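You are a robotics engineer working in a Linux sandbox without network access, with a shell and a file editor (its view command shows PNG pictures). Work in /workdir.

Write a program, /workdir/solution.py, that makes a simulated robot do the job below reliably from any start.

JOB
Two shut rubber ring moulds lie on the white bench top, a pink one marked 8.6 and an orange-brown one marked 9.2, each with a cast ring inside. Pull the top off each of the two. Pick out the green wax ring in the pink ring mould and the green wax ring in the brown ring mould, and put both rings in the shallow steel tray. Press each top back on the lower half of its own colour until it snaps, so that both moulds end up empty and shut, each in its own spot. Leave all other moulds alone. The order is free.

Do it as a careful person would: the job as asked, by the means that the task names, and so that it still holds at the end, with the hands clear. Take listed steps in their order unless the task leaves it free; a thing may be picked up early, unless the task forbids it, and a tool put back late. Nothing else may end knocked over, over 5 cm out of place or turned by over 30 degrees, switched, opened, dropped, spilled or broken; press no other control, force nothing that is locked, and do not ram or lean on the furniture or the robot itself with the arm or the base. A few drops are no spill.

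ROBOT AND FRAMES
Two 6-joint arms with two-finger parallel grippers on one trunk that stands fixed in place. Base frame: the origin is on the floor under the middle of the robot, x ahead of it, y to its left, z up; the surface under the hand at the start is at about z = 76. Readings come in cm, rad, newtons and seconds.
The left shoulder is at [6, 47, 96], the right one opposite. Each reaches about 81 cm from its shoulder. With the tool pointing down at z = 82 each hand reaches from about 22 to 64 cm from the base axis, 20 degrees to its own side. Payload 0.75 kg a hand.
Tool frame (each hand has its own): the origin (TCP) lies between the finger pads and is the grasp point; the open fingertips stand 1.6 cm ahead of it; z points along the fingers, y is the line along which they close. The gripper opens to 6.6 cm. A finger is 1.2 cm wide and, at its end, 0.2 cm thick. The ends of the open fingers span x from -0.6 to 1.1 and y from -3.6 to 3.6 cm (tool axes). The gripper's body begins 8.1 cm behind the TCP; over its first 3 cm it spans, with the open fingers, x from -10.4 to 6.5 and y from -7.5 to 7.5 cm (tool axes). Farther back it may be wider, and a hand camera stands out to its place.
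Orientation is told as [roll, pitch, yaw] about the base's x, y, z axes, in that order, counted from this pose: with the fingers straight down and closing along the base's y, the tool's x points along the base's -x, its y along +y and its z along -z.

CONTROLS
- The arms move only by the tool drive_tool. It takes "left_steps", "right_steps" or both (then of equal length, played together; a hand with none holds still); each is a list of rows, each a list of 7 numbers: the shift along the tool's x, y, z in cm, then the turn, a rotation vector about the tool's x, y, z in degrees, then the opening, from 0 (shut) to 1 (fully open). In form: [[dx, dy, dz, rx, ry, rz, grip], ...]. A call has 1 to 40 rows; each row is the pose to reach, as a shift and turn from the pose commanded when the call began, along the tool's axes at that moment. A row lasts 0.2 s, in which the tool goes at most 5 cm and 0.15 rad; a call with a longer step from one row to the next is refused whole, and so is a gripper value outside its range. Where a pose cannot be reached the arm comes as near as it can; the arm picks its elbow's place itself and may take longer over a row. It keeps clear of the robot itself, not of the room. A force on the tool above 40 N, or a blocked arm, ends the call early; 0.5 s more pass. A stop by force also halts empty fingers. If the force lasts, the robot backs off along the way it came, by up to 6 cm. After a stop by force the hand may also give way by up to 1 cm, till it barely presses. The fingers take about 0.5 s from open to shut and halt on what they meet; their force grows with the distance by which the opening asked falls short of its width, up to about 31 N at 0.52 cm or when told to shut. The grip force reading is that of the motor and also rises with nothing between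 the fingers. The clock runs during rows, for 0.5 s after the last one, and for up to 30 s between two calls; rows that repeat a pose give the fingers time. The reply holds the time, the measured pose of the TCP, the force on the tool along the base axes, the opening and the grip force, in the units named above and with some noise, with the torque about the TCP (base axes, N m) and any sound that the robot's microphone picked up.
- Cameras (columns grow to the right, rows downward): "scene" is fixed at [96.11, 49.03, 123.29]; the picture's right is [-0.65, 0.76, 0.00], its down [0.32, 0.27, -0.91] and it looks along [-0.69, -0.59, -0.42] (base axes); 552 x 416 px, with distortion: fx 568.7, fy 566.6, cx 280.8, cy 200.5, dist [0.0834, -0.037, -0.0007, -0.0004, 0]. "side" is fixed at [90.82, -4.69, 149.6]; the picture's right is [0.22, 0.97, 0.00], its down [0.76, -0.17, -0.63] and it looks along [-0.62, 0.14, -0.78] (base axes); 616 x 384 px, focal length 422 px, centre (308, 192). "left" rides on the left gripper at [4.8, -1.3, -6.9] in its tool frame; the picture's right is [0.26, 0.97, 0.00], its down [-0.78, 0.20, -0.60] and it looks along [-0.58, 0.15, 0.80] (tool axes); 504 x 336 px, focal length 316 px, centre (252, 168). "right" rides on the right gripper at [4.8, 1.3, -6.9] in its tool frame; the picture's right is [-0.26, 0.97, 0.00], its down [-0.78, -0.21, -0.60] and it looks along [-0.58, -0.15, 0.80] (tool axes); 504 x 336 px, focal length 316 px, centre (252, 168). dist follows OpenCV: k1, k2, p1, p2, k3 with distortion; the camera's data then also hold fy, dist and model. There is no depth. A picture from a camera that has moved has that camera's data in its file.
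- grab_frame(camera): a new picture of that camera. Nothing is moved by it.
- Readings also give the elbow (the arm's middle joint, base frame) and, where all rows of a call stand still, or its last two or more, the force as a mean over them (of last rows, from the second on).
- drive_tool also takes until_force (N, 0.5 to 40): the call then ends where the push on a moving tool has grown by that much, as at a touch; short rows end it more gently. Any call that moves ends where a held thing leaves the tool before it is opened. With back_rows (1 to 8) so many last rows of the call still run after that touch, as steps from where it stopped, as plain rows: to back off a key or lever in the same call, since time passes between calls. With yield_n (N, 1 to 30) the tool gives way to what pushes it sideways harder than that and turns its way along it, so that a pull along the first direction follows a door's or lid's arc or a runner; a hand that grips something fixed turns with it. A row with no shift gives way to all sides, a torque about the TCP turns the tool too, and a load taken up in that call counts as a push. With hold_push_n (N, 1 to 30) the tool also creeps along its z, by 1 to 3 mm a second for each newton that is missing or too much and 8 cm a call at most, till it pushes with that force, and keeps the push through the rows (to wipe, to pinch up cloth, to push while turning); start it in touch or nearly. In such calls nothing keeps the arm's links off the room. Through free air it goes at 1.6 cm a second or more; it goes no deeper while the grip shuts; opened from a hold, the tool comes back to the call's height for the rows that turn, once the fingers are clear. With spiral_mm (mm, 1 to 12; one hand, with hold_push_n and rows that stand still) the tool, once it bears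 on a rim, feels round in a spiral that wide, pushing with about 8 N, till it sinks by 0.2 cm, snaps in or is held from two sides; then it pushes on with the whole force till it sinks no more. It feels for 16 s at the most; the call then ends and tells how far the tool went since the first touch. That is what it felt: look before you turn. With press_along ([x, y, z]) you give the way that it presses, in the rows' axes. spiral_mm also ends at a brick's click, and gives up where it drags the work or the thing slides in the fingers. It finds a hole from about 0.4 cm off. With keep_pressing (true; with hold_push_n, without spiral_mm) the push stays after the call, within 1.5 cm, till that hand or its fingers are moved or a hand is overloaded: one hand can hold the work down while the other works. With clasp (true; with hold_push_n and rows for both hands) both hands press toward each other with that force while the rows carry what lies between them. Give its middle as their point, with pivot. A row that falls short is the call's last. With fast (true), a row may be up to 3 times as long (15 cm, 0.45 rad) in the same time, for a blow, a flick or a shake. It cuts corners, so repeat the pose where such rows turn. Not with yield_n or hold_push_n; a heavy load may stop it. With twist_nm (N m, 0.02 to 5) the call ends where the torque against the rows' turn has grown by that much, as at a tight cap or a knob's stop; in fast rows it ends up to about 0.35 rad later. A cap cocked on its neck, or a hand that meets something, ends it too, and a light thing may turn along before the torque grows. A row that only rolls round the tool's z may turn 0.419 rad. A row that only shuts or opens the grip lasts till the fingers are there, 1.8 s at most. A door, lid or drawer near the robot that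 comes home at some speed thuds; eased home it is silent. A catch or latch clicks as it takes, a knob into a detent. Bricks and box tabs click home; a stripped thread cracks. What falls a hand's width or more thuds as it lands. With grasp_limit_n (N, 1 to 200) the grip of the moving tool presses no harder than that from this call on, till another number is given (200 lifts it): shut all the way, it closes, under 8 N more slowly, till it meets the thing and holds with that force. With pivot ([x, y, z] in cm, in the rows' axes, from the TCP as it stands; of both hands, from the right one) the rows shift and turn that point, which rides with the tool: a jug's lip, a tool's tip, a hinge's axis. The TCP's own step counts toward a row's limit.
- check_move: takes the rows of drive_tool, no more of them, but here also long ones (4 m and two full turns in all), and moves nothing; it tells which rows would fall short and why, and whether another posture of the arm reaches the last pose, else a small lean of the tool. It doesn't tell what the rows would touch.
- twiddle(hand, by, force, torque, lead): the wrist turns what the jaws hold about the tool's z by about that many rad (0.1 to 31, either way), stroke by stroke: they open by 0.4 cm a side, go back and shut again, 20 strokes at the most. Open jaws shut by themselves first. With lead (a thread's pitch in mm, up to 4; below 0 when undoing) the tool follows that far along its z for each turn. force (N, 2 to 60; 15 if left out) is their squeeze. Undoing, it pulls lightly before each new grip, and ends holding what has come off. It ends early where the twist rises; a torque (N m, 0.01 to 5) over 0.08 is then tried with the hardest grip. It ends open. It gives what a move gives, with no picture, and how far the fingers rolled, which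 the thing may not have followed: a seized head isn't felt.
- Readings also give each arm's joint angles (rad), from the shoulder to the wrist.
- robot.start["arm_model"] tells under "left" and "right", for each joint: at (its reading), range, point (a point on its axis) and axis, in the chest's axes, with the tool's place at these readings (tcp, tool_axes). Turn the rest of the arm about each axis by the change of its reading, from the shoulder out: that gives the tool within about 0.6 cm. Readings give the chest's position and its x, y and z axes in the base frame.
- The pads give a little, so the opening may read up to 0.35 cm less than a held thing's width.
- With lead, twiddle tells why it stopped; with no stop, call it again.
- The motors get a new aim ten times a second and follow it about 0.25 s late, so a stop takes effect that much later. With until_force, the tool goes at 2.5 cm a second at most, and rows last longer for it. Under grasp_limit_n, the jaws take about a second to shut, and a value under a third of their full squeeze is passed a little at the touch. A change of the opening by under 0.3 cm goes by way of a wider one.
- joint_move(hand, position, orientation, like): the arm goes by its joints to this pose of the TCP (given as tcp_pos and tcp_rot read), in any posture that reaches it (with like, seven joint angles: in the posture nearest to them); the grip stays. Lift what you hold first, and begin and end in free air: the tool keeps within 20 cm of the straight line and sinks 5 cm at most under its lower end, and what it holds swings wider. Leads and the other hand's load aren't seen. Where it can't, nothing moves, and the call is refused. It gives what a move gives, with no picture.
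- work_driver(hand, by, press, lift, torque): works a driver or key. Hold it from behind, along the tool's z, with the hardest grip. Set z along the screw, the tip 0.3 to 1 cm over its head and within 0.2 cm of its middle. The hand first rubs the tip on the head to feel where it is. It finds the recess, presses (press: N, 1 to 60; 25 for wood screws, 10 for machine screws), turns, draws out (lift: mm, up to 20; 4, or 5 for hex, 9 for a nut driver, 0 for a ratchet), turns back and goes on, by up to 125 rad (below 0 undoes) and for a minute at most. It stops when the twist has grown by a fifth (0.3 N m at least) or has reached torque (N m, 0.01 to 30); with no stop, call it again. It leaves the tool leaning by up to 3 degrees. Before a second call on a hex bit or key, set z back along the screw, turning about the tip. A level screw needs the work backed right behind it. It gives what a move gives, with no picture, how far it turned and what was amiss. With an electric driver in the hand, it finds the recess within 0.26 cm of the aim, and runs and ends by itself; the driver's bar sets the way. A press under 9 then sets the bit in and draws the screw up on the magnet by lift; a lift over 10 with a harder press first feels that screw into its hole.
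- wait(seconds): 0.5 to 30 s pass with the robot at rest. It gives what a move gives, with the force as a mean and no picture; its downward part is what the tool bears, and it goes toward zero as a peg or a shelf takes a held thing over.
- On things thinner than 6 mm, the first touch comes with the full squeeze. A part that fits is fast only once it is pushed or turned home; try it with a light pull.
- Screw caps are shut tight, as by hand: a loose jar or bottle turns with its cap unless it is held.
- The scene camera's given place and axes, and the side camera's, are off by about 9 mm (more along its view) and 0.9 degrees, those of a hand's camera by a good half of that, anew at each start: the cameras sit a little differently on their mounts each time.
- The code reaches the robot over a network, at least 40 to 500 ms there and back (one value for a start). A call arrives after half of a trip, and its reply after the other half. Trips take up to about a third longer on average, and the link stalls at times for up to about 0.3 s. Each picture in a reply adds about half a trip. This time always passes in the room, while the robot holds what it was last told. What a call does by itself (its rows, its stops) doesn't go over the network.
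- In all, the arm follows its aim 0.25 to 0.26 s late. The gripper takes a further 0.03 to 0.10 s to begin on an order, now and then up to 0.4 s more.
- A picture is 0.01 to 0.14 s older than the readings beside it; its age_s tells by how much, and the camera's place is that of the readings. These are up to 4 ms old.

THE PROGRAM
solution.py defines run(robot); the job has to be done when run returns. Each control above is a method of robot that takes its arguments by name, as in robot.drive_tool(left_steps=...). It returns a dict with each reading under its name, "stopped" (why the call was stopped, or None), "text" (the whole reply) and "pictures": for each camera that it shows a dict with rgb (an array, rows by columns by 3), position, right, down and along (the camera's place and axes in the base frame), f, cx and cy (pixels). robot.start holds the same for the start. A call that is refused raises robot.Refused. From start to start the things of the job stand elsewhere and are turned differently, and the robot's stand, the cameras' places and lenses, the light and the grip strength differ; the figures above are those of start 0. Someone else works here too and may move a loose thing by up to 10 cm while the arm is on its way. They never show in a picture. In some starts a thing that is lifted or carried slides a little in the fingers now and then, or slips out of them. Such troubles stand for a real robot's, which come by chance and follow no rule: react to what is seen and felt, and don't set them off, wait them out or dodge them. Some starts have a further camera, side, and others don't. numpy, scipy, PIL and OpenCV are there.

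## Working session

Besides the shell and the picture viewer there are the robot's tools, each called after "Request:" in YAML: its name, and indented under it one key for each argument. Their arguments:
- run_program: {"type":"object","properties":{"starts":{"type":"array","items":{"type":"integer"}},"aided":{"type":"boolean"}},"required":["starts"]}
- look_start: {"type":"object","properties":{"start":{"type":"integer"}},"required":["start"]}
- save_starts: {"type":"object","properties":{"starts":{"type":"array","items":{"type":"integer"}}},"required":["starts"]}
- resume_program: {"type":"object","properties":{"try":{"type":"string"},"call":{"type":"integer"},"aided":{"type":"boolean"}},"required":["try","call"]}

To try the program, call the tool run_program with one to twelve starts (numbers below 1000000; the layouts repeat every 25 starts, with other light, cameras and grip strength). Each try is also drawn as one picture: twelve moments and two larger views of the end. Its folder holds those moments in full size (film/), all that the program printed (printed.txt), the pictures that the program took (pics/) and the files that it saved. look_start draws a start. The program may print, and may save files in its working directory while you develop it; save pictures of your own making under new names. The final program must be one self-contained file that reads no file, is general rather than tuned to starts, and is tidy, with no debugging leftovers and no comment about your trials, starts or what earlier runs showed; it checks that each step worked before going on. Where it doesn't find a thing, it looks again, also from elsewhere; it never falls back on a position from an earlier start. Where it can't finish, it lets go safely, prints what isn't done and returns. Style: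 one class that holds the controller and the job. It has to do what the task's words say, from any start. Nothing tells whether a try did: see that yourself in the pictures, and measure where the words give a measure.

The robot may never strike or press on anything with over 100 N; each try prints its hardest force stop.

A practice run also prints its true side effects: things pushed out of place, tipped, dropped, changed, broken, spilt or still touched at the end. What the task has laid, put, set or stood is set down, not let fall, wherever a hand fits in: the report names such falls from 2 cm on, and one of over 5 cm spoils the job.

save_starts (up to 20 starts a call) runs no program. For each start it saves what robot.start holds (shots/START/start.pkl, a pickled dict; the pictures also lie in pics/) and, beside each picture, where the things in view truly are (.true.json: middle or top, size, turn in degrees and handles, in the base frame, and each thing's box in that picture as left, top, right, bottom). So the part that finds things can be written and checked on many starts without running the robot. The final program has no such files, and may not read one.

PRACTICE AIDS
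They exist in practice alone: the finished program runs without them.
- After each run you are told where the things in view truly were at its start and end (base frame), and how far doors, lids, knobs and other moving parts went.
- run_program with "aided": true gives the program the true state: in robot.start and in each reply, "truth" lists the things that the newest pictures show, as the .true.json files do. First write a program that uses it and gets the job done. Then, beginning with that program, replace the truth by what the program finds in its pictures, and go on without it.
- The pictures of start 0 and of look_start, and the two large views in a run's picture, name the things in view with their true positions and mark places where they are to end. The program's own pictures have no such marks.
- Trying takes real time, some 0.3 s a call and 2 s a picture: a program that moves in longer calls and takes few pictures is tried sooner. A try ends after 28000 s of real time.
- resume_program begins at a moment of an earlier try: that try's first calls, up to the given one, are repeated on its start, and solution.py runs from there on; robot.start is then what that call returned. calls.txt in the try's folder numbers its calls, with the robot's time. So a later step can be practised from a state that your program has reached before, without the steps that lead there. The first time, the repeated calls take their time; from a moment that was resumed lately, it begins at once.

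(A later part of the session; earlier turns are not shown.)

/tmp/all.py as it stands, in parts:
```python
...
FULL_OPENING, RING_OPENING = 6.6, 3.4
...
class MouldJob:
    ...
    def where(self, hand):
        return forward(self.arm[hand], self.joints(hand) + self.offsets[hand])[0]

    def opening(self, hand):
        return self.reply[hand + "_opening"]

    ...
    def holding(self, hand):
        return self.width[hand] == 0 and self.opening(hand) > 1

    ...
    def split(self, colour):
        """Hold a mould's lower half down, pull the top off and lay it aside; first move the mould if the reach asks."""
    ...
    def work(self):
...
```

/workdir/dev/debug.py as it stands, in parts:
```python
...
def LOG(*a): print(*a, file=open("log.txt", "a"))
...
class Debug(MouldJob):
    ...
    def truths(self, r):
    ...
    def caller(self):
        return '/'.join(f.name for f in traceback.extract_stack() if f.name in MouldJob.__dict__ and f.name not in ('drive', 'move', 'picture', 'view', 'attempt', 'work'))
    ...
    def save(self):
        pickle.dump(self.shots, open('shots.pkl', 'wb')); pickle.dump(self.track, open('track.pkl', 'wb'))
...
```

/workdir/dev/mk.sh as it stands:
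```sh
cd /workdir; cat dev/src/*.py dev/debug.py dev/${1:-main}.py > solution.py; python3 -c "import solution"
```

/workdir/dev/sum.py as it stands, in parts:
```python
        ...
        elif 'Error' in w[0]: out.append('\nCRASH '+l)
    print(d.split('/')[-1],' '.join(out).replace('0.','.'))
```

Request:
run_program:
  starts: [118,124,1250,2376,3407,4509,5613,6714]
  aided: true

```text
start 118: the program ran to its end; ended at 412 s after 257 calls; force stops 0; side effects: none; picture: runs/021_start118/film.png
truly, at the start (base frame, cm): ring mould middle [40.0, 14.0, 77.0], turned -90.0 degrees; steel ring tray top [53.5, 3.7, 76.3], turned -105.0 degrees; ring mould middle [40.0, 0.0, 77.0], turned 0.0 degrees; mould top middle [40.0, 0.0, 78.5], turned 0.0 degrees; bench scale tare button middle [53.4, -22.5, 77.9], slid to -0.0 (shut 0.0, open 0.2); mould top middle [40.0, 14.0, 78.5], turned -90.0 degrees; steel ring tray middle [53.5, 3.7, 76.8], turned -105.0 degrees; bench scale middle [62.0, -17.0, 76.9], turned -90.0 degrees; rubber stamp middle [54.0, -34.0, 79.6], turned -84.0 degrees; emergency stop middle [50.5, 46.3, 105.7], slid to 0.0 (shut 0.0, open 0.7); power switch middle [49.5, 47.2, 96.4], turned to 90.0 degrees (shut 0.0, open 90.0); talc tin lid middle [54.5, 20.0, 77.8], turned -90.0 degrees; talc tin middle [54.5, 20.0, 77.1], turned -90.0 degrees; wax offcut middle [65.2, 9.7, 76.4], turned -50.0 degrees; zero key middle [54.3, 51.3, 96.3], slid to -0.0 (shut 0.0, open 0.2)
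truly, at the end (base frame, cm): ring mould middle [40.0, 14.1, 77.0], turned -90.0 degrees; wax ring middle [55.2, 6.4, 76.7], turned 82.0 degrees; steel ring tray top [53.5, 3.7, 76.3], turned -105.0 degrees; ring mould middle [40.1, 0.1, 77.0], turned 0.0 degrees; wax ring middle [52.3, 1.4, 76.7], turned -15.0 degrees; emergency stop middle [50.5, 46.3, 105.7], slid to 0.0 (shut 0.0, open 0.7); rubber stamp middle [54.0, -34.0, 79.6], turned -84.0 degrees; mould top middle [40.0, 14.1, 78.5], turned -90.0 degrees; bench scale tare button middle [53.4, -22.5, 77.9], slid to -0.0 (shut 0.0, open 0.2); talc tin lid middle [54.5, 20.0, 77.8], turned -90.0 degrees; talc tin middle [54.5, 20.0, 77.1], turned -90.0 degrees; ink pad middle [57.0, -48.0, 76.8], turned -90.0 degrees; bench scale middle [62.0, -17.0, 76.9], turned -90.0 degrees; mould top middle [40.1, 0.1, 78.5], turned 0.0 degrees; batch card middle [69.0, -36.0, 76.0], its own corners [[64.4, -29.7, 76.0], [65.1, -42.7, 76.0], [73.6, -42.3, 76.0], [72.9, -29.3, 76.0]], 100% lying open; talc pouch middle [32.4, 70.4, 77.8]
truly, parts that move: bench scale tare button slides from 0 (shut) to 2 (open) mm: -0 at the start, -0 to -0 on the way, -0 at the end; emergency stop slides from 0 (shut) to 7 (open) mm: 0 at the start, 0 to 0 on the way, 0 at the end; power switch turns from 0 (shut) to 90 (open) degrees: 90 at the start, 90 to 90 on the way, 90 at the end; zero key slides from 0 (shut) to 2 (open) mm: -0 at the start, -0 to -0 on the way, -0 at the end
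the left arm was stopped: stopped in row 15 (left hand): the held thing left the tool; the commanded pose is now the measured one

start 124: the program ran to its end; ended at 337 s after 231 calls; force stops 0; side effects: none; picture: runs/021_start124/film.png
truly, at the start (base frame, cm): ring mould middle [40.0, 14.0, 77.0], turned -90.0 degrees; steel ring tray top [53.9, 2.4, 76.3], turned 79.0 degrees; ring mould middle [40.0, 0.0, 77.0], turned 0.0 degrees; mould top middle [40.0, 0.0, 78.5], turned 0.0 degrees; mould top middle [40.0, 14.0, 78.5], turned -90.0 degrees; steel ring tray middle [53.9, 2.4, 76.8], turned 79.0 degrees; heat key middle [54.7, 51.0, 98.9], slid to -0.0 (shut 0.0, open 0.2); bench scale tare button middle [53.4, -22.5, 77.9], slid to -0.0 (shut 0.0, open 0.2); zero key middle [54.3, 51.3, 96.3], slid to -0.0 (shut 0.0, open 0.2); talc tin lid middle [54.5, 20.0, 77.8], turned -90.0 degrees; talc tin middle [54.5, 20.0, 77.1], turned -90.0 degrees; time minus key middle [56.2, 53.5, 96.3], slid to -0.0 (shut 0.0, open 0.2); bench scale middle [62.0, -17.0, 76.9], turned -90.0 degrees; rubber stamp middle [54.0, -34.0, 79.6], turned -84.0 degrees; wax offcut middle [65.2, 9.7, 76.4], turned -50.0 degrees; ring size mandrel middle [72.0, 2.0, 83.7], turned -90.0 degrees
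truly, at the end (base frame, cm): ring mould middle [39.9, 14.2, 77.0], turned -90.0 degrees; wax ring middle [55.8, 4.1, 76.7], turned -159.0 degrees; steel ring tray top [53.9, 2.4, 76.3], turned 79.0 degrees; ring mould middle [40.0, 0.0, 77.0], turned 0.0 degrees; wax ring middle [53.1, 0.4, 76.7], turned -15.0 degrees; rubber stamp middle [54.0, -34.0, 79.6], turned -84.0 degrees; mould top middle [39.9, 14.2, 78.5], turned -90.0 degrees; bench scale tare button middle [53.4, -22.5, 77.9], slid to -0.0 (shut 0.0, open 0.2); talc tin lid middle [54.5, 20.0, 77.8], turned -90.0 degrees; talc tin middle [54.5, 20.0, 77.1], turned -90.0 degrees; ink pad middle [57.0, -48.0, 76.8], turned -90.0 degrees; bench scale middle [62.0, -17.0, 76.9], turned -90.0 degrees; mould top middle [40.0, 0.0, 78.5], turned 0.0 degrees; batch card middle [69.0, -36.0, 76.0], its own corners [[64.4, -29.7, 76.0], [65.1, -42.7, 76.0], [73.6, -42.3, 76.0], [72.9, -29.3, 76.0]], 100% lying open; talc pouch middle [32.4, 70.4, 77.8]; steel ring tray middle [53.9, 2.4, 76.8], turned 79.0 degrees
truly, parts that move: heat key slides from 0 (shut) to 2 (open) mm: -0 at the start, -0 to -0 on the way, -0 at the end; bench scale tare button slides from 0 (shut) to 2 (open) mm: -0 at the start, -0 to -0 on the way, -0 at the end; zero key slides from 0 (shut) to 2 (open) mm: -0 at the start, -0 to -0 on the way, -0 at the end; time minus key slides from 0 (shut) to 2 (open) mm: -0 at the start, -0 to -0 on the way, -0 at the end

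start 1250: the program ran to its end; ended at 457 s after 260 calls; force stops 0; side effects: none; picture: runs/021_start1250/film.png
truly, at the start (base frame, cm): ring mould middle [40.0, 14.0, 77.0], turned -90.0 degrees; steel ring tray top [56.7, -0.2, 76.3], turned 174.0 degrees; ring mould middle [40.0, 0.0, 77.0], turned 0.0 degrees; mould top middle [40.0, 14.0, 78.5], turned -90.0 degrees; mould top middle [40.0, 0.0, 78.5], turned 0.0 degrees; talc tin lid middle [54.5, 20.0, 77.8], turned -90.0 degrees; talc tin middle [54.5, 20.0, 77.1], turned -90.0 degrees; bench scale tare button middle [53.4, -22.5, 77.9], slid to -0.0 (shut 0.0, open 0.2); steel ring tray middle [56.7, -0.2, 76.8], turned 174.0 degrees; wax offcut middle [65.2, 9.7, 76.4], turned -50.0 degrees; bench scale middle [62.0, -17.0, 76.9], turned -90.0 degrees; scrap wax tub middle [70.0, 21.0, 78.7], turned -95.0 degrees; rubber stamp middle [54.0, -34.0, 79.6], turned -84.0 degrees; wax offcut middle [72.3, 23.3, 76.7], turned 80.0 degrees; ring size mandrel middle [72.0, 2.0, 83.7], turned -90.0 degrees
truly, at the end (base frame, cm): ring mould middle [40.0, 14.1, 77.0], turned -90.0 degrees; wax ring middle [60.7, -2.3, 76.7], turned -131.0 degrees; steel ring tray top [56.7, -0.2, 76.3], turned 174.0 degrees; ring mould middle [39.9, 0.1, 77.0], turned 1.0 degrees; wax ring middle [52.6, 0.5, 76.7], turned 44.0 degrees; rubber stamp middle [54.0, -34.0, 79.6], turned -84.0 degrees; mould top middle [40.0, 14.1, 78.5], turned -90.0 degrees; bench scale tare button middle [53.4, -22.5, 77.9], slid to -0.0 (shut 0.0, open 0.2); talc tin lid middle [54.5, 20.0, 77.8], turned -90.0 degrees; talc tin middle [54.5, 20.0, 77.1], turned -90.0 degrees; ink pad middle [57.0, -48.0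, 76.8], turned -90.0 degrees; bench scale middle [62.0, -17.0, 76.9], turned -90.0 degrees; mould top middle [39.9, 0.1, 78.5], turned -1.0 degrees; batch card middle [69.0, -36.0, 76.0], its own corners [[64.4, -29.7, 76.0], [65.1, -42.7, 76.0], [73.6, -42.3, 76.0], [72.9, -29.3, 76.0]], 100% lying open; scrap wax tub middle [70.0, 21.0, 78.7], turned -95.0 degrees; wax offcut middle [65.2, 9.7, 76.4], turned -50.0 degrees
truly, parts that move: bench scale tare button slides from 0 (shut) to 2 (open) mm: -0 at the start, -0 to -0 on the way, -0 at the end; spray bottle trigger turns from 0 (shut) to 20 (open) degrees: -0 at the start, -0 to -0 on the way, -0 at the end
the left arm was stopped: stopped in row 6 (left hand): the held thing left the tool; the commanded pose is now the measured one

start 2376: the program ran to its end; ended at 376 s after 231 calls; force stops 0; side effects: none; picture: runs/021_start2376/film.png
truly, at the start (base frame, cm): ring mould middle [40.0, 14.0, 77.0], turned -90.0 degrees; steel ring tray top [51.9, 3.2, 76.3], turned 88.0 degrees; ring mould middle [40.0, 0.0, 77.0], turned 0.0 degrees; wax ring middle [40.0, 1.1, 77.6], turned 0.0 degrees; mould top middle [40.0, 14.0, 78.5], turned -90.0 degrees; mould top middle [40.0, 0.0, 78.5], turned 0.0 degrees; talc tin lid middle [54.5, 20.0, 77.8], turned -90.0 degrees; power switch middle [49.5, 47.2, 96.4], turned to 90.0 degrees (shut 0.0, open 90.0); talc tin middle [54.5, 20.0, 77.1], turned -90.0 degrees; steel ring tray middle [51.9, 3.2, 76.8], turned 88.0 degrees; bench scale tare button middle [53.4, -22.5, 77.9], slid to -0.0 (shut 0.0, open 0.2); zero key middle [54.3, 51.3, 96.3], slid to -0.0 (shut 0.0, open 0.2)
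truly, at the end (base frame, cm): ring mould middle [40.1, 13.9, 77.0], turned -90.0 degrees; wax ring middle [52.6, 5.6, 76.7], turned -132.0 degrees; steel ring tray top [51.9, 3.2, 76.3], turned 88.0 degrees; ring mould middle [40.0, 0.0, 77.0], turned 0.0 degrees; wax ring middle [51.5, 0.6, 76.7], turned -14.0 degrees; rubber stamp middle [54.0, -34.0, 79.6], turned -84.0 degrees; mould top middle [40.1, 13.9, 78.5], turned -90.0 degrees; bench scale tare button middle [53.4, -22.5, 77.9], slid to -0.0 (shut 0.0, open 0.2); talc tin lid middle [54.5, 20.0, 77.8], turned -90.0 degrees; talc tin middle [54.5, 20.0, 77.1], turned -90.0 degrees; ink pad middle [57.0, -48.0, 76.8], turned -90.0 degrees; top unit drawer middle [47.7, -32.0, 61.2], slid to -0.0 (shut 0.0, open 37.0); bench scale middle [62.0, -17.0, 76.9], turned -90.0 degrees; mould top middle [40.0, 0.0, 78.5], turned 0.0 degrees; batch card middle [69.0, -36.0, 76.0], its own corners [[64.4, -29.7, 76.0], [65.1, -42.7, 76.0], [73.6, -42.3, 76.0], [72.9, -29.3, 76.0]], 100% lying open; talc pouch middle [32.4, 70.4, 77.8]
truly, parts that move: power switch turns from 0 (shut) to 90 (open) degrees: 90 at the start, 90 to 90 on the way, 90 at the end; bench scale tare button slides from 0 (shut) to 2 (open) mm: -0 at the start, -0 to -0 on the way, -0 at the end; zero key slides from 0 (shut) to 2 (open) mm: -0 at the start, -0 to -0 on the way, -0 at the end; top unit drawer slides from 0 (shut) to 370 (open) mm: -0 at the start, -0 to -0 on the way, -0 at the end

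start 3407: the program ran to its end; ended at 382 s after 230 calls; force stops 0; side effects: none; picture: runs/021_start3407/film.png
truly, at the start (base frame, cm): ring mould middle [40.0, 14.0, 77.0], turned -90.0 degrees; steel ring tray top [52.7, 2.9, 76.3], turned 68.0 degrees; ring mould middle [40.0, 0.0, 77.0], turned 0.0 degrees; mould top middle [40.0, 0.0, 78.5], turned 0.0 degrees; mould top middle [40.0, 14.0, 78.5], turned -90.0 degrees; steel ring tray middle [52.7, 2.9, 76.8], turned 68.0 degrees; talc tin lid middle [54.5, 20.0, 77.8], turned -90.0 degrees; bench scale tare button middle [53.4, -22.5, 77.9], slid to -0.0 (shut 0.0, open 0.2); talc tin middle [54.5, 20.0, 77.1], turned -90.0 degrees; bench scale middle [62.0, -17.0, 76.9], turned -90.0 degrees; rubber stamp middle [54.0, -34.0, 79.6], turned -84.0 degrees; scrap wax tub middle [70.0, 21.0, 78.7], turned -95.0 degrees; wax offcut middle [65.2, 9.7, 76.4], turned -50.0 degrees; wax offcut middle [70.2, 18.9, 76.7], turned -120.0 degrees; wax offcut middle [72.3, 23.3, 76.7], turned 80.0 degrees; ring size mandrel middle [72.0, 2.0, 83.7], turned -90.0 degrees
truly, at the end (base frame, cm): ring mould middle [40.2, 13.9, 77.0], turned -90.0 degrees; wax ring middle [51.5, 0.1, 76.7], turned -135.0 degrees; steel ring tray top [52.7, 2.9, 76.3], turned 68.0 degrees; ring mould middle [40.1, -0.1, 77.0], turned 1.0 degrees; wax ring middle [53.0, 6.5, 76.7], turned 49.0 degrees; rubber stamp middle [54.0, -34.0, 79.6], turned -84.0 degrees; mould top middle [40.2, 13.9, 78.5], turned -90.0 degrees; bench scale tare button middle [53.4, -22.5, 77.9], slid to -0.0 (shut 0.0, open 0.2); talc tin lid middle [54.5, 20.0, 77.8], turned -90.0 degrees; talc tin middle [54.5, 20.0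, 77.1], turned -90.0 degrees; ink pad middle [57.0, -48.0, 76.8], turned -90.0 degrees; bench scale middle [62.0, -17.0, 76.9], turned -90.0 degrees; mould top middle [40.1, -0.1, 78.5], turned 0.0 degrees; talc pouch middle [32.4, 70.4, 77.8]; batch card middle [69.0, -36.0, 76.0], its own corners [[64.4, -29.7, 76.0], [65.1, -42.7, 76.0], [73.6, -42.3, 76.0], [72.9, -29.3, 76.0]], 100% lying open; steel ring tray middle [52.7, 2.9, 76.8], turned 68.0 degrees
truly, parts that move: bench scale tare button slides from 0 (shut) to 2 (open) mm: -0 at the start, -0 to -0 on the way, -0 at the end

start 4509: the program ran to its end; ended at 358 s after 246 calls; force stops 0; side effects: none; picture: runs/021_start4509/film.png
truly, at the start (base frame, cm): ring mould middle [40.0, 9.0, 77.0], turned -90.0 degrees; steel ring tray top [53.2, 0.5, 76.3], turned -5.0 degrees; ring mould middle [40.0, -5.0, 77.0], turned 0.0 degrees; mould top middle [40.0, 9.0, 78.5], turned -90.0 degrees; mould top middle [40.0, -5.0, 78.5], turned 0.0 degrees; talc tin lid middle [54.5, 15.0, 77.8], turned -90.0 degrees; power switch middle [49.5, 42.2, 96.4], turned to 90.0 degrees (shut 0.0, open 90.0); talc tin middle [54.5, 15.0, 77.1], turned -90.0 degrees; steel ring tray middle [53.2, 0.5, 76.8], turned -5.0 degrees; wax offcut middle [65.2, 4.7, 76.4], turned -50.0 degrees; wax offcut middle [68.1, 17.9, 76.7], turned -80.0 degrees; bench scale tare button middle [53.4, -27.5, 77.9], slid to -0.0 (shut 0.0, open 0.2); scrap wax tub middle [70.0, 16.0, 78.7], turned -95.0 degrees
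truly, at the end (base frame, cm): ring mould middle [40.0, 8.9, 77.0], turned -90.0 degrees; wax ring middle [57.0, -0.6, 76.7], turned -132.0 degrees; steel ring tray top [53.2, 0.5, 76.3], turned -5.0 degrees; ring mould middle [40.2, -4.7, 77.0], turned 0.0 degrees; wax ring middle [50.7, 1.5, 76.7], turned -43.0 degrees; power switch middle [49.5, 42.2, 96.4], turned to 90.0 degrees (shut 0.0, open 90.0); emergency stop middle [50.5, 41.3, 105.7], slid to 0.0 (shut 0.0, open 0.7); rubber stamp middle [54.0, -39.0, 79.6], turned -84.0 degrees; bench scale tare button middle [53.4, -27.5, 77.9], slid to -0.0 (shut 0.0, open 0.2); mould top middle [40.0, 8.9, 78.5], turned -89.0 degrees; talc tin lid middle [54.5, 15.0, 77.8], turned -90.0 degrees; talc tin middle [54.5, 15.0, 77.1], turned -90.0 degrees; ink pad middle [57.0, -53.0, 76.8], turned -90.0 degrees; mould top middle [40.2, -4.7, 78.5], turned 0.0 degrees; bench scale middle [62.0, -22.0, 76.9], turned -90.0 degrees; talc pouch middle [32.4, 65.4, 77.8]
truly, parts that move: power switch turns from 0 (shut) to 90 (open) degrees: 90 at the start, 90 to 90 on the way, 90 at the end; bench scale tare button slides from 0 (shut) to 2 (open) mm: -0 at the start, -0 to -0 on the way, -0 at the end; emergency stop slides from 0 (shut) to 7 (open) mm: 0 at the start, 0 to 0 on the way, 0 at the end

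start 5613: the program ran to its end; ended at 422 s after 248 calls; force stops 0; side effects: none; picture: runs/021_start5613/film.png
truly, at the start (base frame, cm): ring mould middle [40.0, 14.0, 77.0], turned -90.0 degrees; steel ring tray top [53.2, 2.3, 76.3], turned 71.0 degrees; ring mould middle [40.0, 0.0, 77.0], turned 0.0 degrees; mould top middle [40.0, 0.0, 78.5], turned 0.0 degrees; mould top middle [40.0, 14.0, 78.5], turned -90.0 degrees; steel ring tray middle [53.2, 2.3, 76.8], turned 71.0 degrees; bench scale tare button middle [53.4, -22.5, 77.9], slid to -0.0 (shut 0.0, open 0.2); bench scale middle [62.0, -17.0, 76.9], turned -90.0 degrees; power switch middle [49.5, 47.2, 96.4], turned to 90.0 degrees (shut 0.0, open 90.0); rubber stamp middle [54.0, -34.0, 79.6], turned -84.0 degrees; talc tin lid middle [54.5, 20.0, 77.8], turned -90.0 degrees; talc tin middle [54.5, 20.0, 77.1], turned -90.0 degrees; wax offcut middle [65.2, 9.7, 76.4], turned -50.0 degrees; ring size mandrel middle [72.0, 2.0, 83.7], turned -90.0 degrees; heat key middle [54.7, 51.0, 98.9], slid to -0.0 (shut 0.0, open 0.2); zero key middle [54.3, 51.3, 96.3], slid to -0.0 (shut 0.0, open 0.2)
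truly, at the end (base frame, cm): ring mould middle [40.0, 14.1, 77.0], turned -89.0 degrees; wax ring middle [54.9, 4.0, 76.7], turned -160.0 degrees; steel ring tray top [53.2, 2.3, 76.3], turned 71.0 degrees; ring mould middle [40.0, -0.2, 77.0], turned 0.0 degrees; wax ring middle [52.2, 0.0, 76.7], turned -16.0 degrees; rubber stamp middle [54.0, -34.0, 79.6], turned -84.0 degrees; mould top middle [40.0, 14.1, 78.5], turned -90.0 degrees; bench scale tare button middle [53.4, -22.5, 77.9], slid to -0.0 (shut 0.0, open 0.2); talc tin lid middle [54.5, 20.0, 77.8], turned -90.0 degrees; talc tin middle [54.5, 20.0, 77.1], turned -90.0 degrees; ink pad middle [57.0, -48.0, 76.8], turned -90.0 degrees; bench scale middle [62.0, -17.0, 76.9], turned -90.0 degrees; mould top middle [40.0, -0.2, 78.5], turned 0.0 degrees; batch card middle [69.0, -36.0, 76.0], its own corners [[64.4, -29.7, 76.0], [65.1, -42.7, 76.0], [73.6, -42.3, 76.0], [72.9, -29.3, 76.0]], 100% lying open; talc pouch middle [32.4, 70.4, 77.8]; steel ring tray middle [53.2, 2.3, 76.8], turned 71.0 degrees
truly, parts that move: bench scale tare button slides from 0 (shut) to 2 (open) mm: -0 at the start, -0 to -0 on the way, -0 at the end; power switch turns from 0 (shut) to 90 (open) degrees: 90 at the start, 90 to 90 on the way, 90 at the end; heat key slides from 0 (shut) to 2 (open) mm: -0 at the start, -0 to -0 on the way, -0 at the end; zero key slides from 0 (shut) to 2 (open) mm: -0 at the start, -0 to -0 on the way, -0 at the end; time minus key slides from 0 (shut) to 2 (open) mm: -0 at the start, -0 to -0 on the way, -0 at the end; third program key slides from 0 (shut) to 2 (open) mm: -0 at the start, -0 to -0 on the way, -0 at the end; time plus key slides from 0 (shut) to 2 (open) mm: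 -0 at the start, -0 to -0 on the way, -0 at the end
the left arm was stopped: stopped in row 2 (left hand): the held thing left the tool; the commanded pose is now the measured one

start 6714: the program ran to its end; ended at 358 s after 240 calls; force stops 0; side effects: none; picture: runs/021_start6714/film.png
truly, at the start (base frame, cm): ring mould middle [45.0, 9.0, 77.0], turned -90.0 degrees; steel ring tray top [55.8, -0.8, 76.3], turned 90.0 degrees; ring mould middle [45.0, -5.0, 77.0], turned 0.0 degrees; mould top middle [45.0, 9.0, 78.5], turned -90.0 degrees; mould top middle [45.0, -5.0, 78.5], turned 0.0 degrees; talc tin lid middle [59.5, 15.0, 77.8], turned -90.0 degrees; steel ring tray middle [55.8, -0.8, 76.8], turned 90.0 degrees; talc tin middle [59.5, 15.0, 77.1], turned -90.0 degrees; bench scale tare button middle [58.4, -27.5, 77.9], slid to -0.0 (shut 0.0, open 0.2); bench scale middle [67.0, -22.0, 76.9], turned -90.0 degrees; rubber stamp middle [59.0, -39.0, 79.6], turned -84.0 degrees; wax offcut middle [70.2, 4.7, 76.4], turned -50.0 degrees
truly, at the end (base frame, cm): ring mould middle [45.0, 8.9, 77.0], turned -90.0 degrees; wax ring middle [56.2, 0.7, 76.7], turned -163.0 degrees; steel ring tray top [55.8, -0.8, 76.3], turned 90.0 degrees; ring mould middle [45.1, -4.9, 77.0], turned 0.0 degrees; wax ring middle [56.6, -2.8, 76.7], turned -49.0 degrees; power switch middle [54.5, 42.2, 96.4], turned to 90.0 degrees (shut 0.0, open 90.0); emergency stop middle [55.5, 41.3, 105.7], slid to 0.0 (shut 0.0, open 0.7); rubber stamp middle [59.0, -39.0, 79.6], turned -84.0 degrees; bench scale tare button middle [58.4, -27.5, 77.9], slid to -0.0 (shut 0.0, open 0.2); mould top middle [45.0, 8.9, 78.5], turned -90.0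 degrees; mould top middle [45.1, -4.9, 78.5], turned 0.0 degrees; talc tin lid middle [59.5, 15.0, 77.8], turned -90.0 degrees; talc pouch middle [37.4, 65.4, 77.8]; talc tin middle [59.5, 15.0, 77.1], turned -90.0 degrees; ink pad middle [62.0, -53.0, 76.8], turned -90.0 degrees; bench scale middle [67.0, -22.0, 76.9], turned -90.0 degrees
truly, parts that move: bench scale tare button slides from 0 (shut) to 2 (open) mm: -0 at the start, -0 to -0 on the way, -0 at the end; power switch turns from 0 (shut) to 90 (open) degrees: 90 at the start, 90 to 90 on the way, 90 at the end; emergency stop slides from 0 (shut) to 7 (open) mm: 0 at the start, 0 to 0 on the way, 0 at the end
```

```bash
cd /workdir; python3 dev/sum.py 021 | cut -c1-330; python3 dev/rp.py 021 | tr -s ' ' | cut -c1-170; for s in 118 1250 5613; do grep -B7 -A4 "held thing" runs/021_start$s/log.txt | head -12 | cut -c1-170; echo; done
```

```text
021_start118 cal10:.09 |b:split <pop> |b:move_ring tr.81 r.75 tr.65 r.80 |b:shut lv.89 ih.98 <snap10> lv.00 |p:split <pop> <snap> |p:split <pop@split> |p:move_ring tr.85 r.75 
    !!269.6 move_ring the left arm was stopped: stopped in row 15 (left hand): the held thing left the tool; the commanded
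    [heap [41.02 12.99 76.08] h44.4 t.0 [36.78 2.7  76.21] h44.3 t1.2 [ .99 -.    1.45] 427 436] r.79 r.75 |p:shut lv.94 ih.84 <snap6> lv.00 tr.82 stockw r.82 r.63 r.59 stockw r.76 |p:move_ring tr.80 r.76 r.76 tr.50 r.77
021_start124 cal10:.07 |b:split <pop@split> |b:move_ring tr.72 r.76 tr.59 r.84 r.61 |b:shut lv.84 ih.98 <snap10> lv.00 |p:split <pop> <snap@set_down> |p:split <pop@split> |p:move_ring tr.81 r.76 tr.58 r.82 r.67 |p:shut lv.93 ih.97 <snap6> lv.00 tr.81 stockw r.82 r.79 stockw r.82 r.65
021_start1250 cal10:.06 |b:split <pop@split> |b:move_ring tr.72 r.70 tr.62 r.84 |b:shut lv.92 ih.98 <snap10> lv.00 |p:split |p:split <pop> 
    !!25.2 split the left arm was stopped: stopped in row 6 (left hand): the held thing left the tool; the commanded pose
    [heap [4.62 13.93 76.04] h45.9 t.0 [38.06 19.13 76.14] h49.7 t.4 [.98 .02 1.48] 140 245] [heap [4.63 13.91 76.05] h45.4 t.0 [38.03 19.15 76.15] h49.4 t.4 [.96 .02 1.61] 193 286] |p:unpile |p:move_ring tr.69 r.71 tr.54 r.79 r.79 |p:shut lv.98 ih.95 <snap6> lv.00 tr.69 stockw r.74 r.72 stockw r.84 r.79
021_start2376 cal10:.08 |b:split <pop@split> |b:move_ring tr.86 r.76 tr.68 r.85 |b:shut lv.89 ih.98 <snap10> lv.00 |p:split |p:split <pop> |p:move_ring tr.84 r.74 tr.56 r.77 r.71 |p:shut lv.84 ih.98 <snap6> lv.00 tr.87 stockw r.84 r.83 stockw r.77 r.71
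021_start3407 cal10:.10 |b:split <pop> <snap> <pop@split> |b:move_ring tr.81 r.69 tr.59 r.72 |b:shut lv.91 ih.98 <snap10> lv.00 |p:split |p:split <pop> |p:move_ring tr.79 r.75 tr.54 r.78 r.77 |p:shut lv.94 ih.95 <snap6> lv.00 tr.85 stockw r.72 stockw r.79 r.77
021_start4509 cal10:.09 |b:split <pop> <snap> <pop@split> |b:move_ring tr.75 r.77 tr.66 r.74 |b:shut lv.89 ih.97 <snap10> lv.00 |p:split <pop> <snap> |p:split <pop> |p:move_ring tr.81 r.75 tr.61 r.81 r.80 |p:shut lv.86 ih.98 <snap10> lv.00 tr.83 stockw r.80 r.73 stockw r.80 r.78
021_start5613 cal10:.05 |b:split <pop> <snap> <pop@split> |b:move_ring tr.78 r.79 tr.60 r.84 |b:shut lv.90 ih.97 <snap@shut> lv.00 |p:split |p:split <pop> |p:move_ring tr.83 r.75 tr.61 r.81 |p:shut 
    !!317.4 shut the left arm was stopped: stopped in row 2 (left hand): the held thing left the tool; the commanded pose 
    [heap [39.96 13.34 76.11] h44.3 t.0 [35.52 2.16 76.19] h48.1 t5.0 [1.03 .02 1.47] 431 441] |p:shut lv.96 ih.94 <snap6> lv.00 tr.84 stockw r.84 r.80 stockw r.79
021_start6714 cal10:.04 |b:split <pop> <snap> |b:split <pop@split> |b:move_ring tr.86 r.80 tr.56 r.83 |b:shut lv.94 ih.90 <snap6> lv.00 |p:split |p:split <pop> <snap> <pop@split> |p:move_ring tr.79 r.75 tr.59 r.79 r.78 |p:shut lv.89 ih.95 <snap6> lv.00 tr.78 stockw r.84 r.80 stockw r.80 r.78
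021_start118 r [90. -0.] e [0. 0.09 0.23] Fz 10.4] hand [ 0.01 0.03 -0. ] z 77.71 o 2.21 gf 8.7 ring [0. 0.2 0. ] 4 lift [ 0.1 -0.1 0.7] 2.2 
021_start118 l [43. 0.] e [ 0.01 -0.13 0.07] Fz 9.7] hand [-0.04 0.06 -0.01] z 77.59 o 2.22 gf 13.0 ring [ 0. -0.14 0. ] 4 lift [-0. 0.14 0.7 ] 2.21 
021_start118 l [-60. 15.] e [-0.11 0.01 0.26] Fz 10.2] hand [ 0.08 0.05 -0.01] z 76.25 o 2.23 gf 12.3 ring [-0.03 0.14 0. ] 4 lift [0.19 0.12 0.7 ] 2.22 
021_start124 r [90. -0.] e [ 0.04 -0.09 0.14] Fz -2.8] hand [-0.08 0. -0.01] z 77.61 o 2.22 gf 14.5 ring [0. 0. 0.] 4 lift [-0. -0.1 1.2] 2.22 
021_start124 l [43. 0.] e [ 0.02 -0.06 0.2 ] Fz 9.0] hand [-0.04 0.04 0.01] z 77.74 o 2.24 gf 14.0 ring [0.07 0.07 0. ] 4 lift [0. 0. 0.9] 2.23 
21_start1250 l [-89. 0.] e [0.07 0.14 0.15] Fz 9.3] hand [-0.01 0.01 -0. ] z 77.69 o 2.24 gf 12.5 ring [-0. 0.1 0.1] 4 lift [0. 0. 1.] 2.22 
21_start1250 l [46. 0.] e [-0.04 -0.01 0.18] Fz 11.7] hand [-0.01 -0.01 -0.01] z 77.7 o 2.2 gf 13.9 ring [0. 0. 0.] 4 lift [0.07 0.07 0.8 ] 2.19 
21_start2376 r [91. 0.] e [ 0.03 -0.03 0.15] Fz 7.8] hand [-0.02 -0.02 0. ] z 77.64 o 2.24 gf 13.6 ring [0. 0. 0.] 3 lift [ 0.1 -0.1 1. ] 2.23 
21_start2376 l [43. 0.] e [ 0.03 -0.1 0.13] Fz 8.9] hand [-0.01 0.16 -0.03] z 77.63 o 2.21 gf 12.8 ring [-0.07 -0.07 0. ] 4 lift [0.07 0.07 0.8 ] 2.21 
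21_start3407 l [-89. 0.] e [-0.08 -0.08 0.11] Fz -1.5] hand [-0.02 0.14 -0.01] z 77.63 o 2.24 gf 12.7 ring [-0. -0.1 0. ] 4 lift [0. 0. 0.9] 2.19 
21_start3407 l [44. 0.] e [ 0.08 -0.08 0.12] Fz 5.6] hand [-0.02 0.06 0. ] z 77.64 o 2.23 gf 11.9 ring [0. 0. 0.] 4 lift [ 0.07 -0.07 0.6 ] 2.2 
21_start4509 r [92. -0.] e [ 0.06 -0. 0.15] Fz 9.7] hand [-0.07 -0.04 0. ] z 77.64 o 2.19 gf 13.7 ring [-0. -0.1 0. ] 4 lift [0. 0. 0.8] 2.18 
21_start4509 l [44. 0.] e [-0.02 -0.01 0.16] Fz 7.5] hand [-0.01 0.03 0. ] z 77.67 o 2.22 gf 12.9 ring [0. 0. 0.] 4 lift [0. 0. 0.7] 2.21 
21_start5613 r [91. -0.] e [-0.11 -0.03 0.18] Fz 8.4] hand [-0.02 -0.02 0. ] z 77.67 o 2.21 gf 14.0 ring [ 0.1 -0.1 0. ] 4 lift [-0.1 0.1 0.8] 2.2 
21_start5613 l [44. 0.] e [0.02 0.01 0.11] Fz 9.7] hand [0.01 0.01 0. ] z 77.64 o 2.21 gf 13.5 ring [0. 0. 0.] 3 lift [0. 0. 0.8] 2.2 
21_start6714 r [119. 0.] e [-0.05 -0.04 0.18] Fz 10.0] hand [ 0.05 -0.03 0. ] z 77.68 o 2.23 gf 12.4 ring [ 0.09 -0.05 0. ] 3 lift [0. 0. 0.9] 2.23 
21_start6714 l [44. 0.] e [ 0.06 -0.09 0.16] Fz 5.5] hand [-0.03 0.04 0.03] z 77.71 o 2.21 gf 12.2 ring [ 0.07 -0.07 0. ] 4 lift [-0. 0.14 0.9 ] 2.22 
      T ring mould [40.0, 13.5, 77.0] yaw -45.0 tilt 0 z [76.0, 78.0]
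      T wax ring [40.7, 14.3, 77.6] yaw -45.0 tilt 4 z [76.9, 78.3]
264.7 finish/move_ring left [41.08 13.13 78.39] [43. -0.] err [-0.09  0.05 -0.13] 0.3 F[-2.4, 2.1, -8.3] o 2.21  
      T ring mould [39.9, 13.5, 77.0] yaw -45.0 tilt 0 z [76.0, 78.0]
      T wax ring [40.6, 14.4, 78.3] yaw -45.0 tilt 4 z [77.6, 79.0]
266.0 finish/move_ring/carry left [40.99 13.18 79.66] [43. -0.] err [ 0.   -0.03 -0.02] 0.1 F[-1.1, 1.9, -10.1] o 2.21  
      T wax ring [40.6, 14.4, 79.6] yaw -45.0 tilt 4 z [78.9, 80.4]
269.6 finish/move_ring/carry left [55.2   5.81 79.66] [-70.  30.] err [-5.32  2.83 -0.3 ] 42.9 F[-0.4, 1.6, -1.7] o 0.23  stopped in row 15 (left hand): the held thing le
      T wax ring [52.9, 10.2, 76.7] yaw 31.0 tilt 4 z [76.0, 77.4]
TROUBLE move_ring the left arm was stopped: stopped in row 15 (left hand): the held thing left the tool; the commanded pose is now the measured one
272.9 finish/clear_hands/let_go/park/travel right [ 33.98 -34.    92.  ] [30.  0.] err [0.19 0.03 0.54] 1.6 F[11.6, 6.1, 1.2] o 6.56  
275.1 finish/clear_hands/let_go left [48.74  9.28 83.19] [-28.  19.] err [ 0.24 -0.33  1.72] 1.7 F[16.0, -14.3, -4.5] o 0.0  

      T ring mould [40.1, 13.9, 77.0] yaw -44.0 tilt 0 z [76.0, 78.1]
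245.0 finish/split left [40.85 14.21 79.58] [ 46. -26.] err [ 0.1   0.14 -0.13] 0.5 F[-2.2, 0.9, -9.0] o 4.98  
      T mould top [40.2, 14.1, 79.6] yaw -44.0 tilt 1 z [78.8, 80.4]
246.4 finish/split left [42.58 16.02 79.78] [ 46. -26.] err [-0.03  0.05  0.09] 0.4 F[-15.0, 8.1, 2.3] o 4.98  
      T mould top [41.8, 15.8, 80.0] yaw -44.0 tilt 1 z [79.2, 80.8]
247.4 finish/split/set_down/carry left [42.55 16.07 79.87] [ 46. -26.] err [0.03 0.05 0.07] 0.3 F[-0.4, 1.3, -0.7] o 4.98  
      T mould top [41.8, 15.8, 80.1] yaw -45.0 tilt 1 z [79.3, 80.9]
250.2 finish/split/set_down/carry left [36.36 21.47 79.87] [ 46. -26.] err [-0.01  0.1  -0.25] 0.3 F[-3.6, 1.1, -0.4] o 0.0  stopped in row 6 (left hand): the held thing 
      T mould top [37.6, 19.2, 76.8] yaw -41.0 tilt 0 z [76.0, 77.5]
TROUBLE split the left arm was stopped: stopped in row 6 (left hand): the held thing left the tool; the commanded pose is now the measured one
251.6 finish/clear_hands/let_go left [37.56 22.81 83.22] [ 46. -26.] err [ 0.2  -0.23  0.86] 0.9 F[-1.2, -1.0, -8.9] o 0.0  
253.0 grip left (6.6,) -> 6.6 gf 0.1 at [37.85 22.59 84.3 ] 

310.3 finish/shut/clamp/settle left [35.68 20.61 78.21] [-136.  -26.] err [-0.02  0.3   0.03] 0.3 F[2.8, -3.3, 4.8] o 6.59  
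311.3 finish/shut/clamp/settle left [35.68 20.61 78.21] [-136.  -26.] err [-0.04  0.18 -0.07] 0.4 F[-8.1, 10.5, 3.1] o 6.59  
312.5 finish/shut/clamp/settle left [35.68 20.61 76.71] [-136.  -26.] err [ 0.11  0.04 -0.  ] 0.2 F[-7.9, 9.8, 5.1] o 6.59  
314.4 grip left (0,) -> 4.91 gf 25.8 at [35.84 20.65 76.69] 
      T mould top [35.8, 21.0, 76.8] yaw -45.0 tilt 1 z [76.0, 77.6]
316.2 finish/shut/carry left [35.84 20.65 79.59] [-136.  -26.] err [-0.02 -0.02 -0.04] 0.1 F[-0.6, 0.2, -9.8] o 5.0  
      T mould top [35.7, 21.0, 79.3] yaw -45.0 tilt 4 z [78.2, 80.3]
317.4 finish/shut/carry left [38.35 15.88 79.59] [-136.  -26.] err [-2.28  4.23 -0.24] 0.4 F[8.5, -13.7, -5.7] o 0.0  stopped in row 2 (left hand): the held thing left th
      T mould top [35.2, 20.4, 76.8] yaw -42.0 tilt 0 z [76.0, 77.5]
TROUBLE shut the left arm was stopped: stopped in row 2 (left hand): the held thing left the tool; the commanded pose is now the measured one
319.9 finish/clear_hands/let_go left [34.79 18.92 82.95] [-136.  -26.] err [ 0.34 -0.23  1.34] 2.3 F[0.1, 1.6, -8.0] o 0.0  
321.3 grip left (6.6,) -> 6.57 gf 0.0 at [35.32 18.53 85.11] 
```

```bash
cd /workdir; cat > dev/inj.py <<'EOF'

class Clumsy(Debug):
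    left = 3
    def drive(self, hand, commands, **kw):
        c = self.caller(); names = c.split('/')
        lifted = self.holding(hand) and names[-1] in ('carry', 'split', 'shut', 'press') and len(commands) > 1
        if lifted and self.left and self.rng.random() < (0.2 if self.opening(hand) < 3 else 0.1 if len(commands) > 2 else 0.04):
            k = self.rng.integers(1, len(commands) + 1)
            super().drive(hand, commands[:k], **kw)
            self.left -= 1; self.width[hand] = min(self.opening(hand) + 1.4, FULL_OPENING)
            super().drive(hand, commands[k-1:k] * 3); self.truths(self.reply)
            LOG('NOTE drop', c, k, len(commands), self.where(hand)[:3, 3])
            raise RuntimeError('DROP')
        super().drive(hand, commands, **kw)
def run(robot):
    j = Clumsy(robot); j.rng = np.random.default_rng(int(robot.start['pictures']['scene']['rgb'].sum()) + SEED)
    try: j.work()
    except Exception: LOG(traceback.format_exc()); print(traceback.format_exc()[-400:])
    finally: j.save()
MOST_STEPS = 14; SEED = 0
EOF
sh dev/mk.sh inj; sed -i "s/.replace('0.','.'))/.replace('r0.','r.').replace('v0.','v.').replace('h0.','h.'))/" dev/sum.py
```

```text
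(no output)
```

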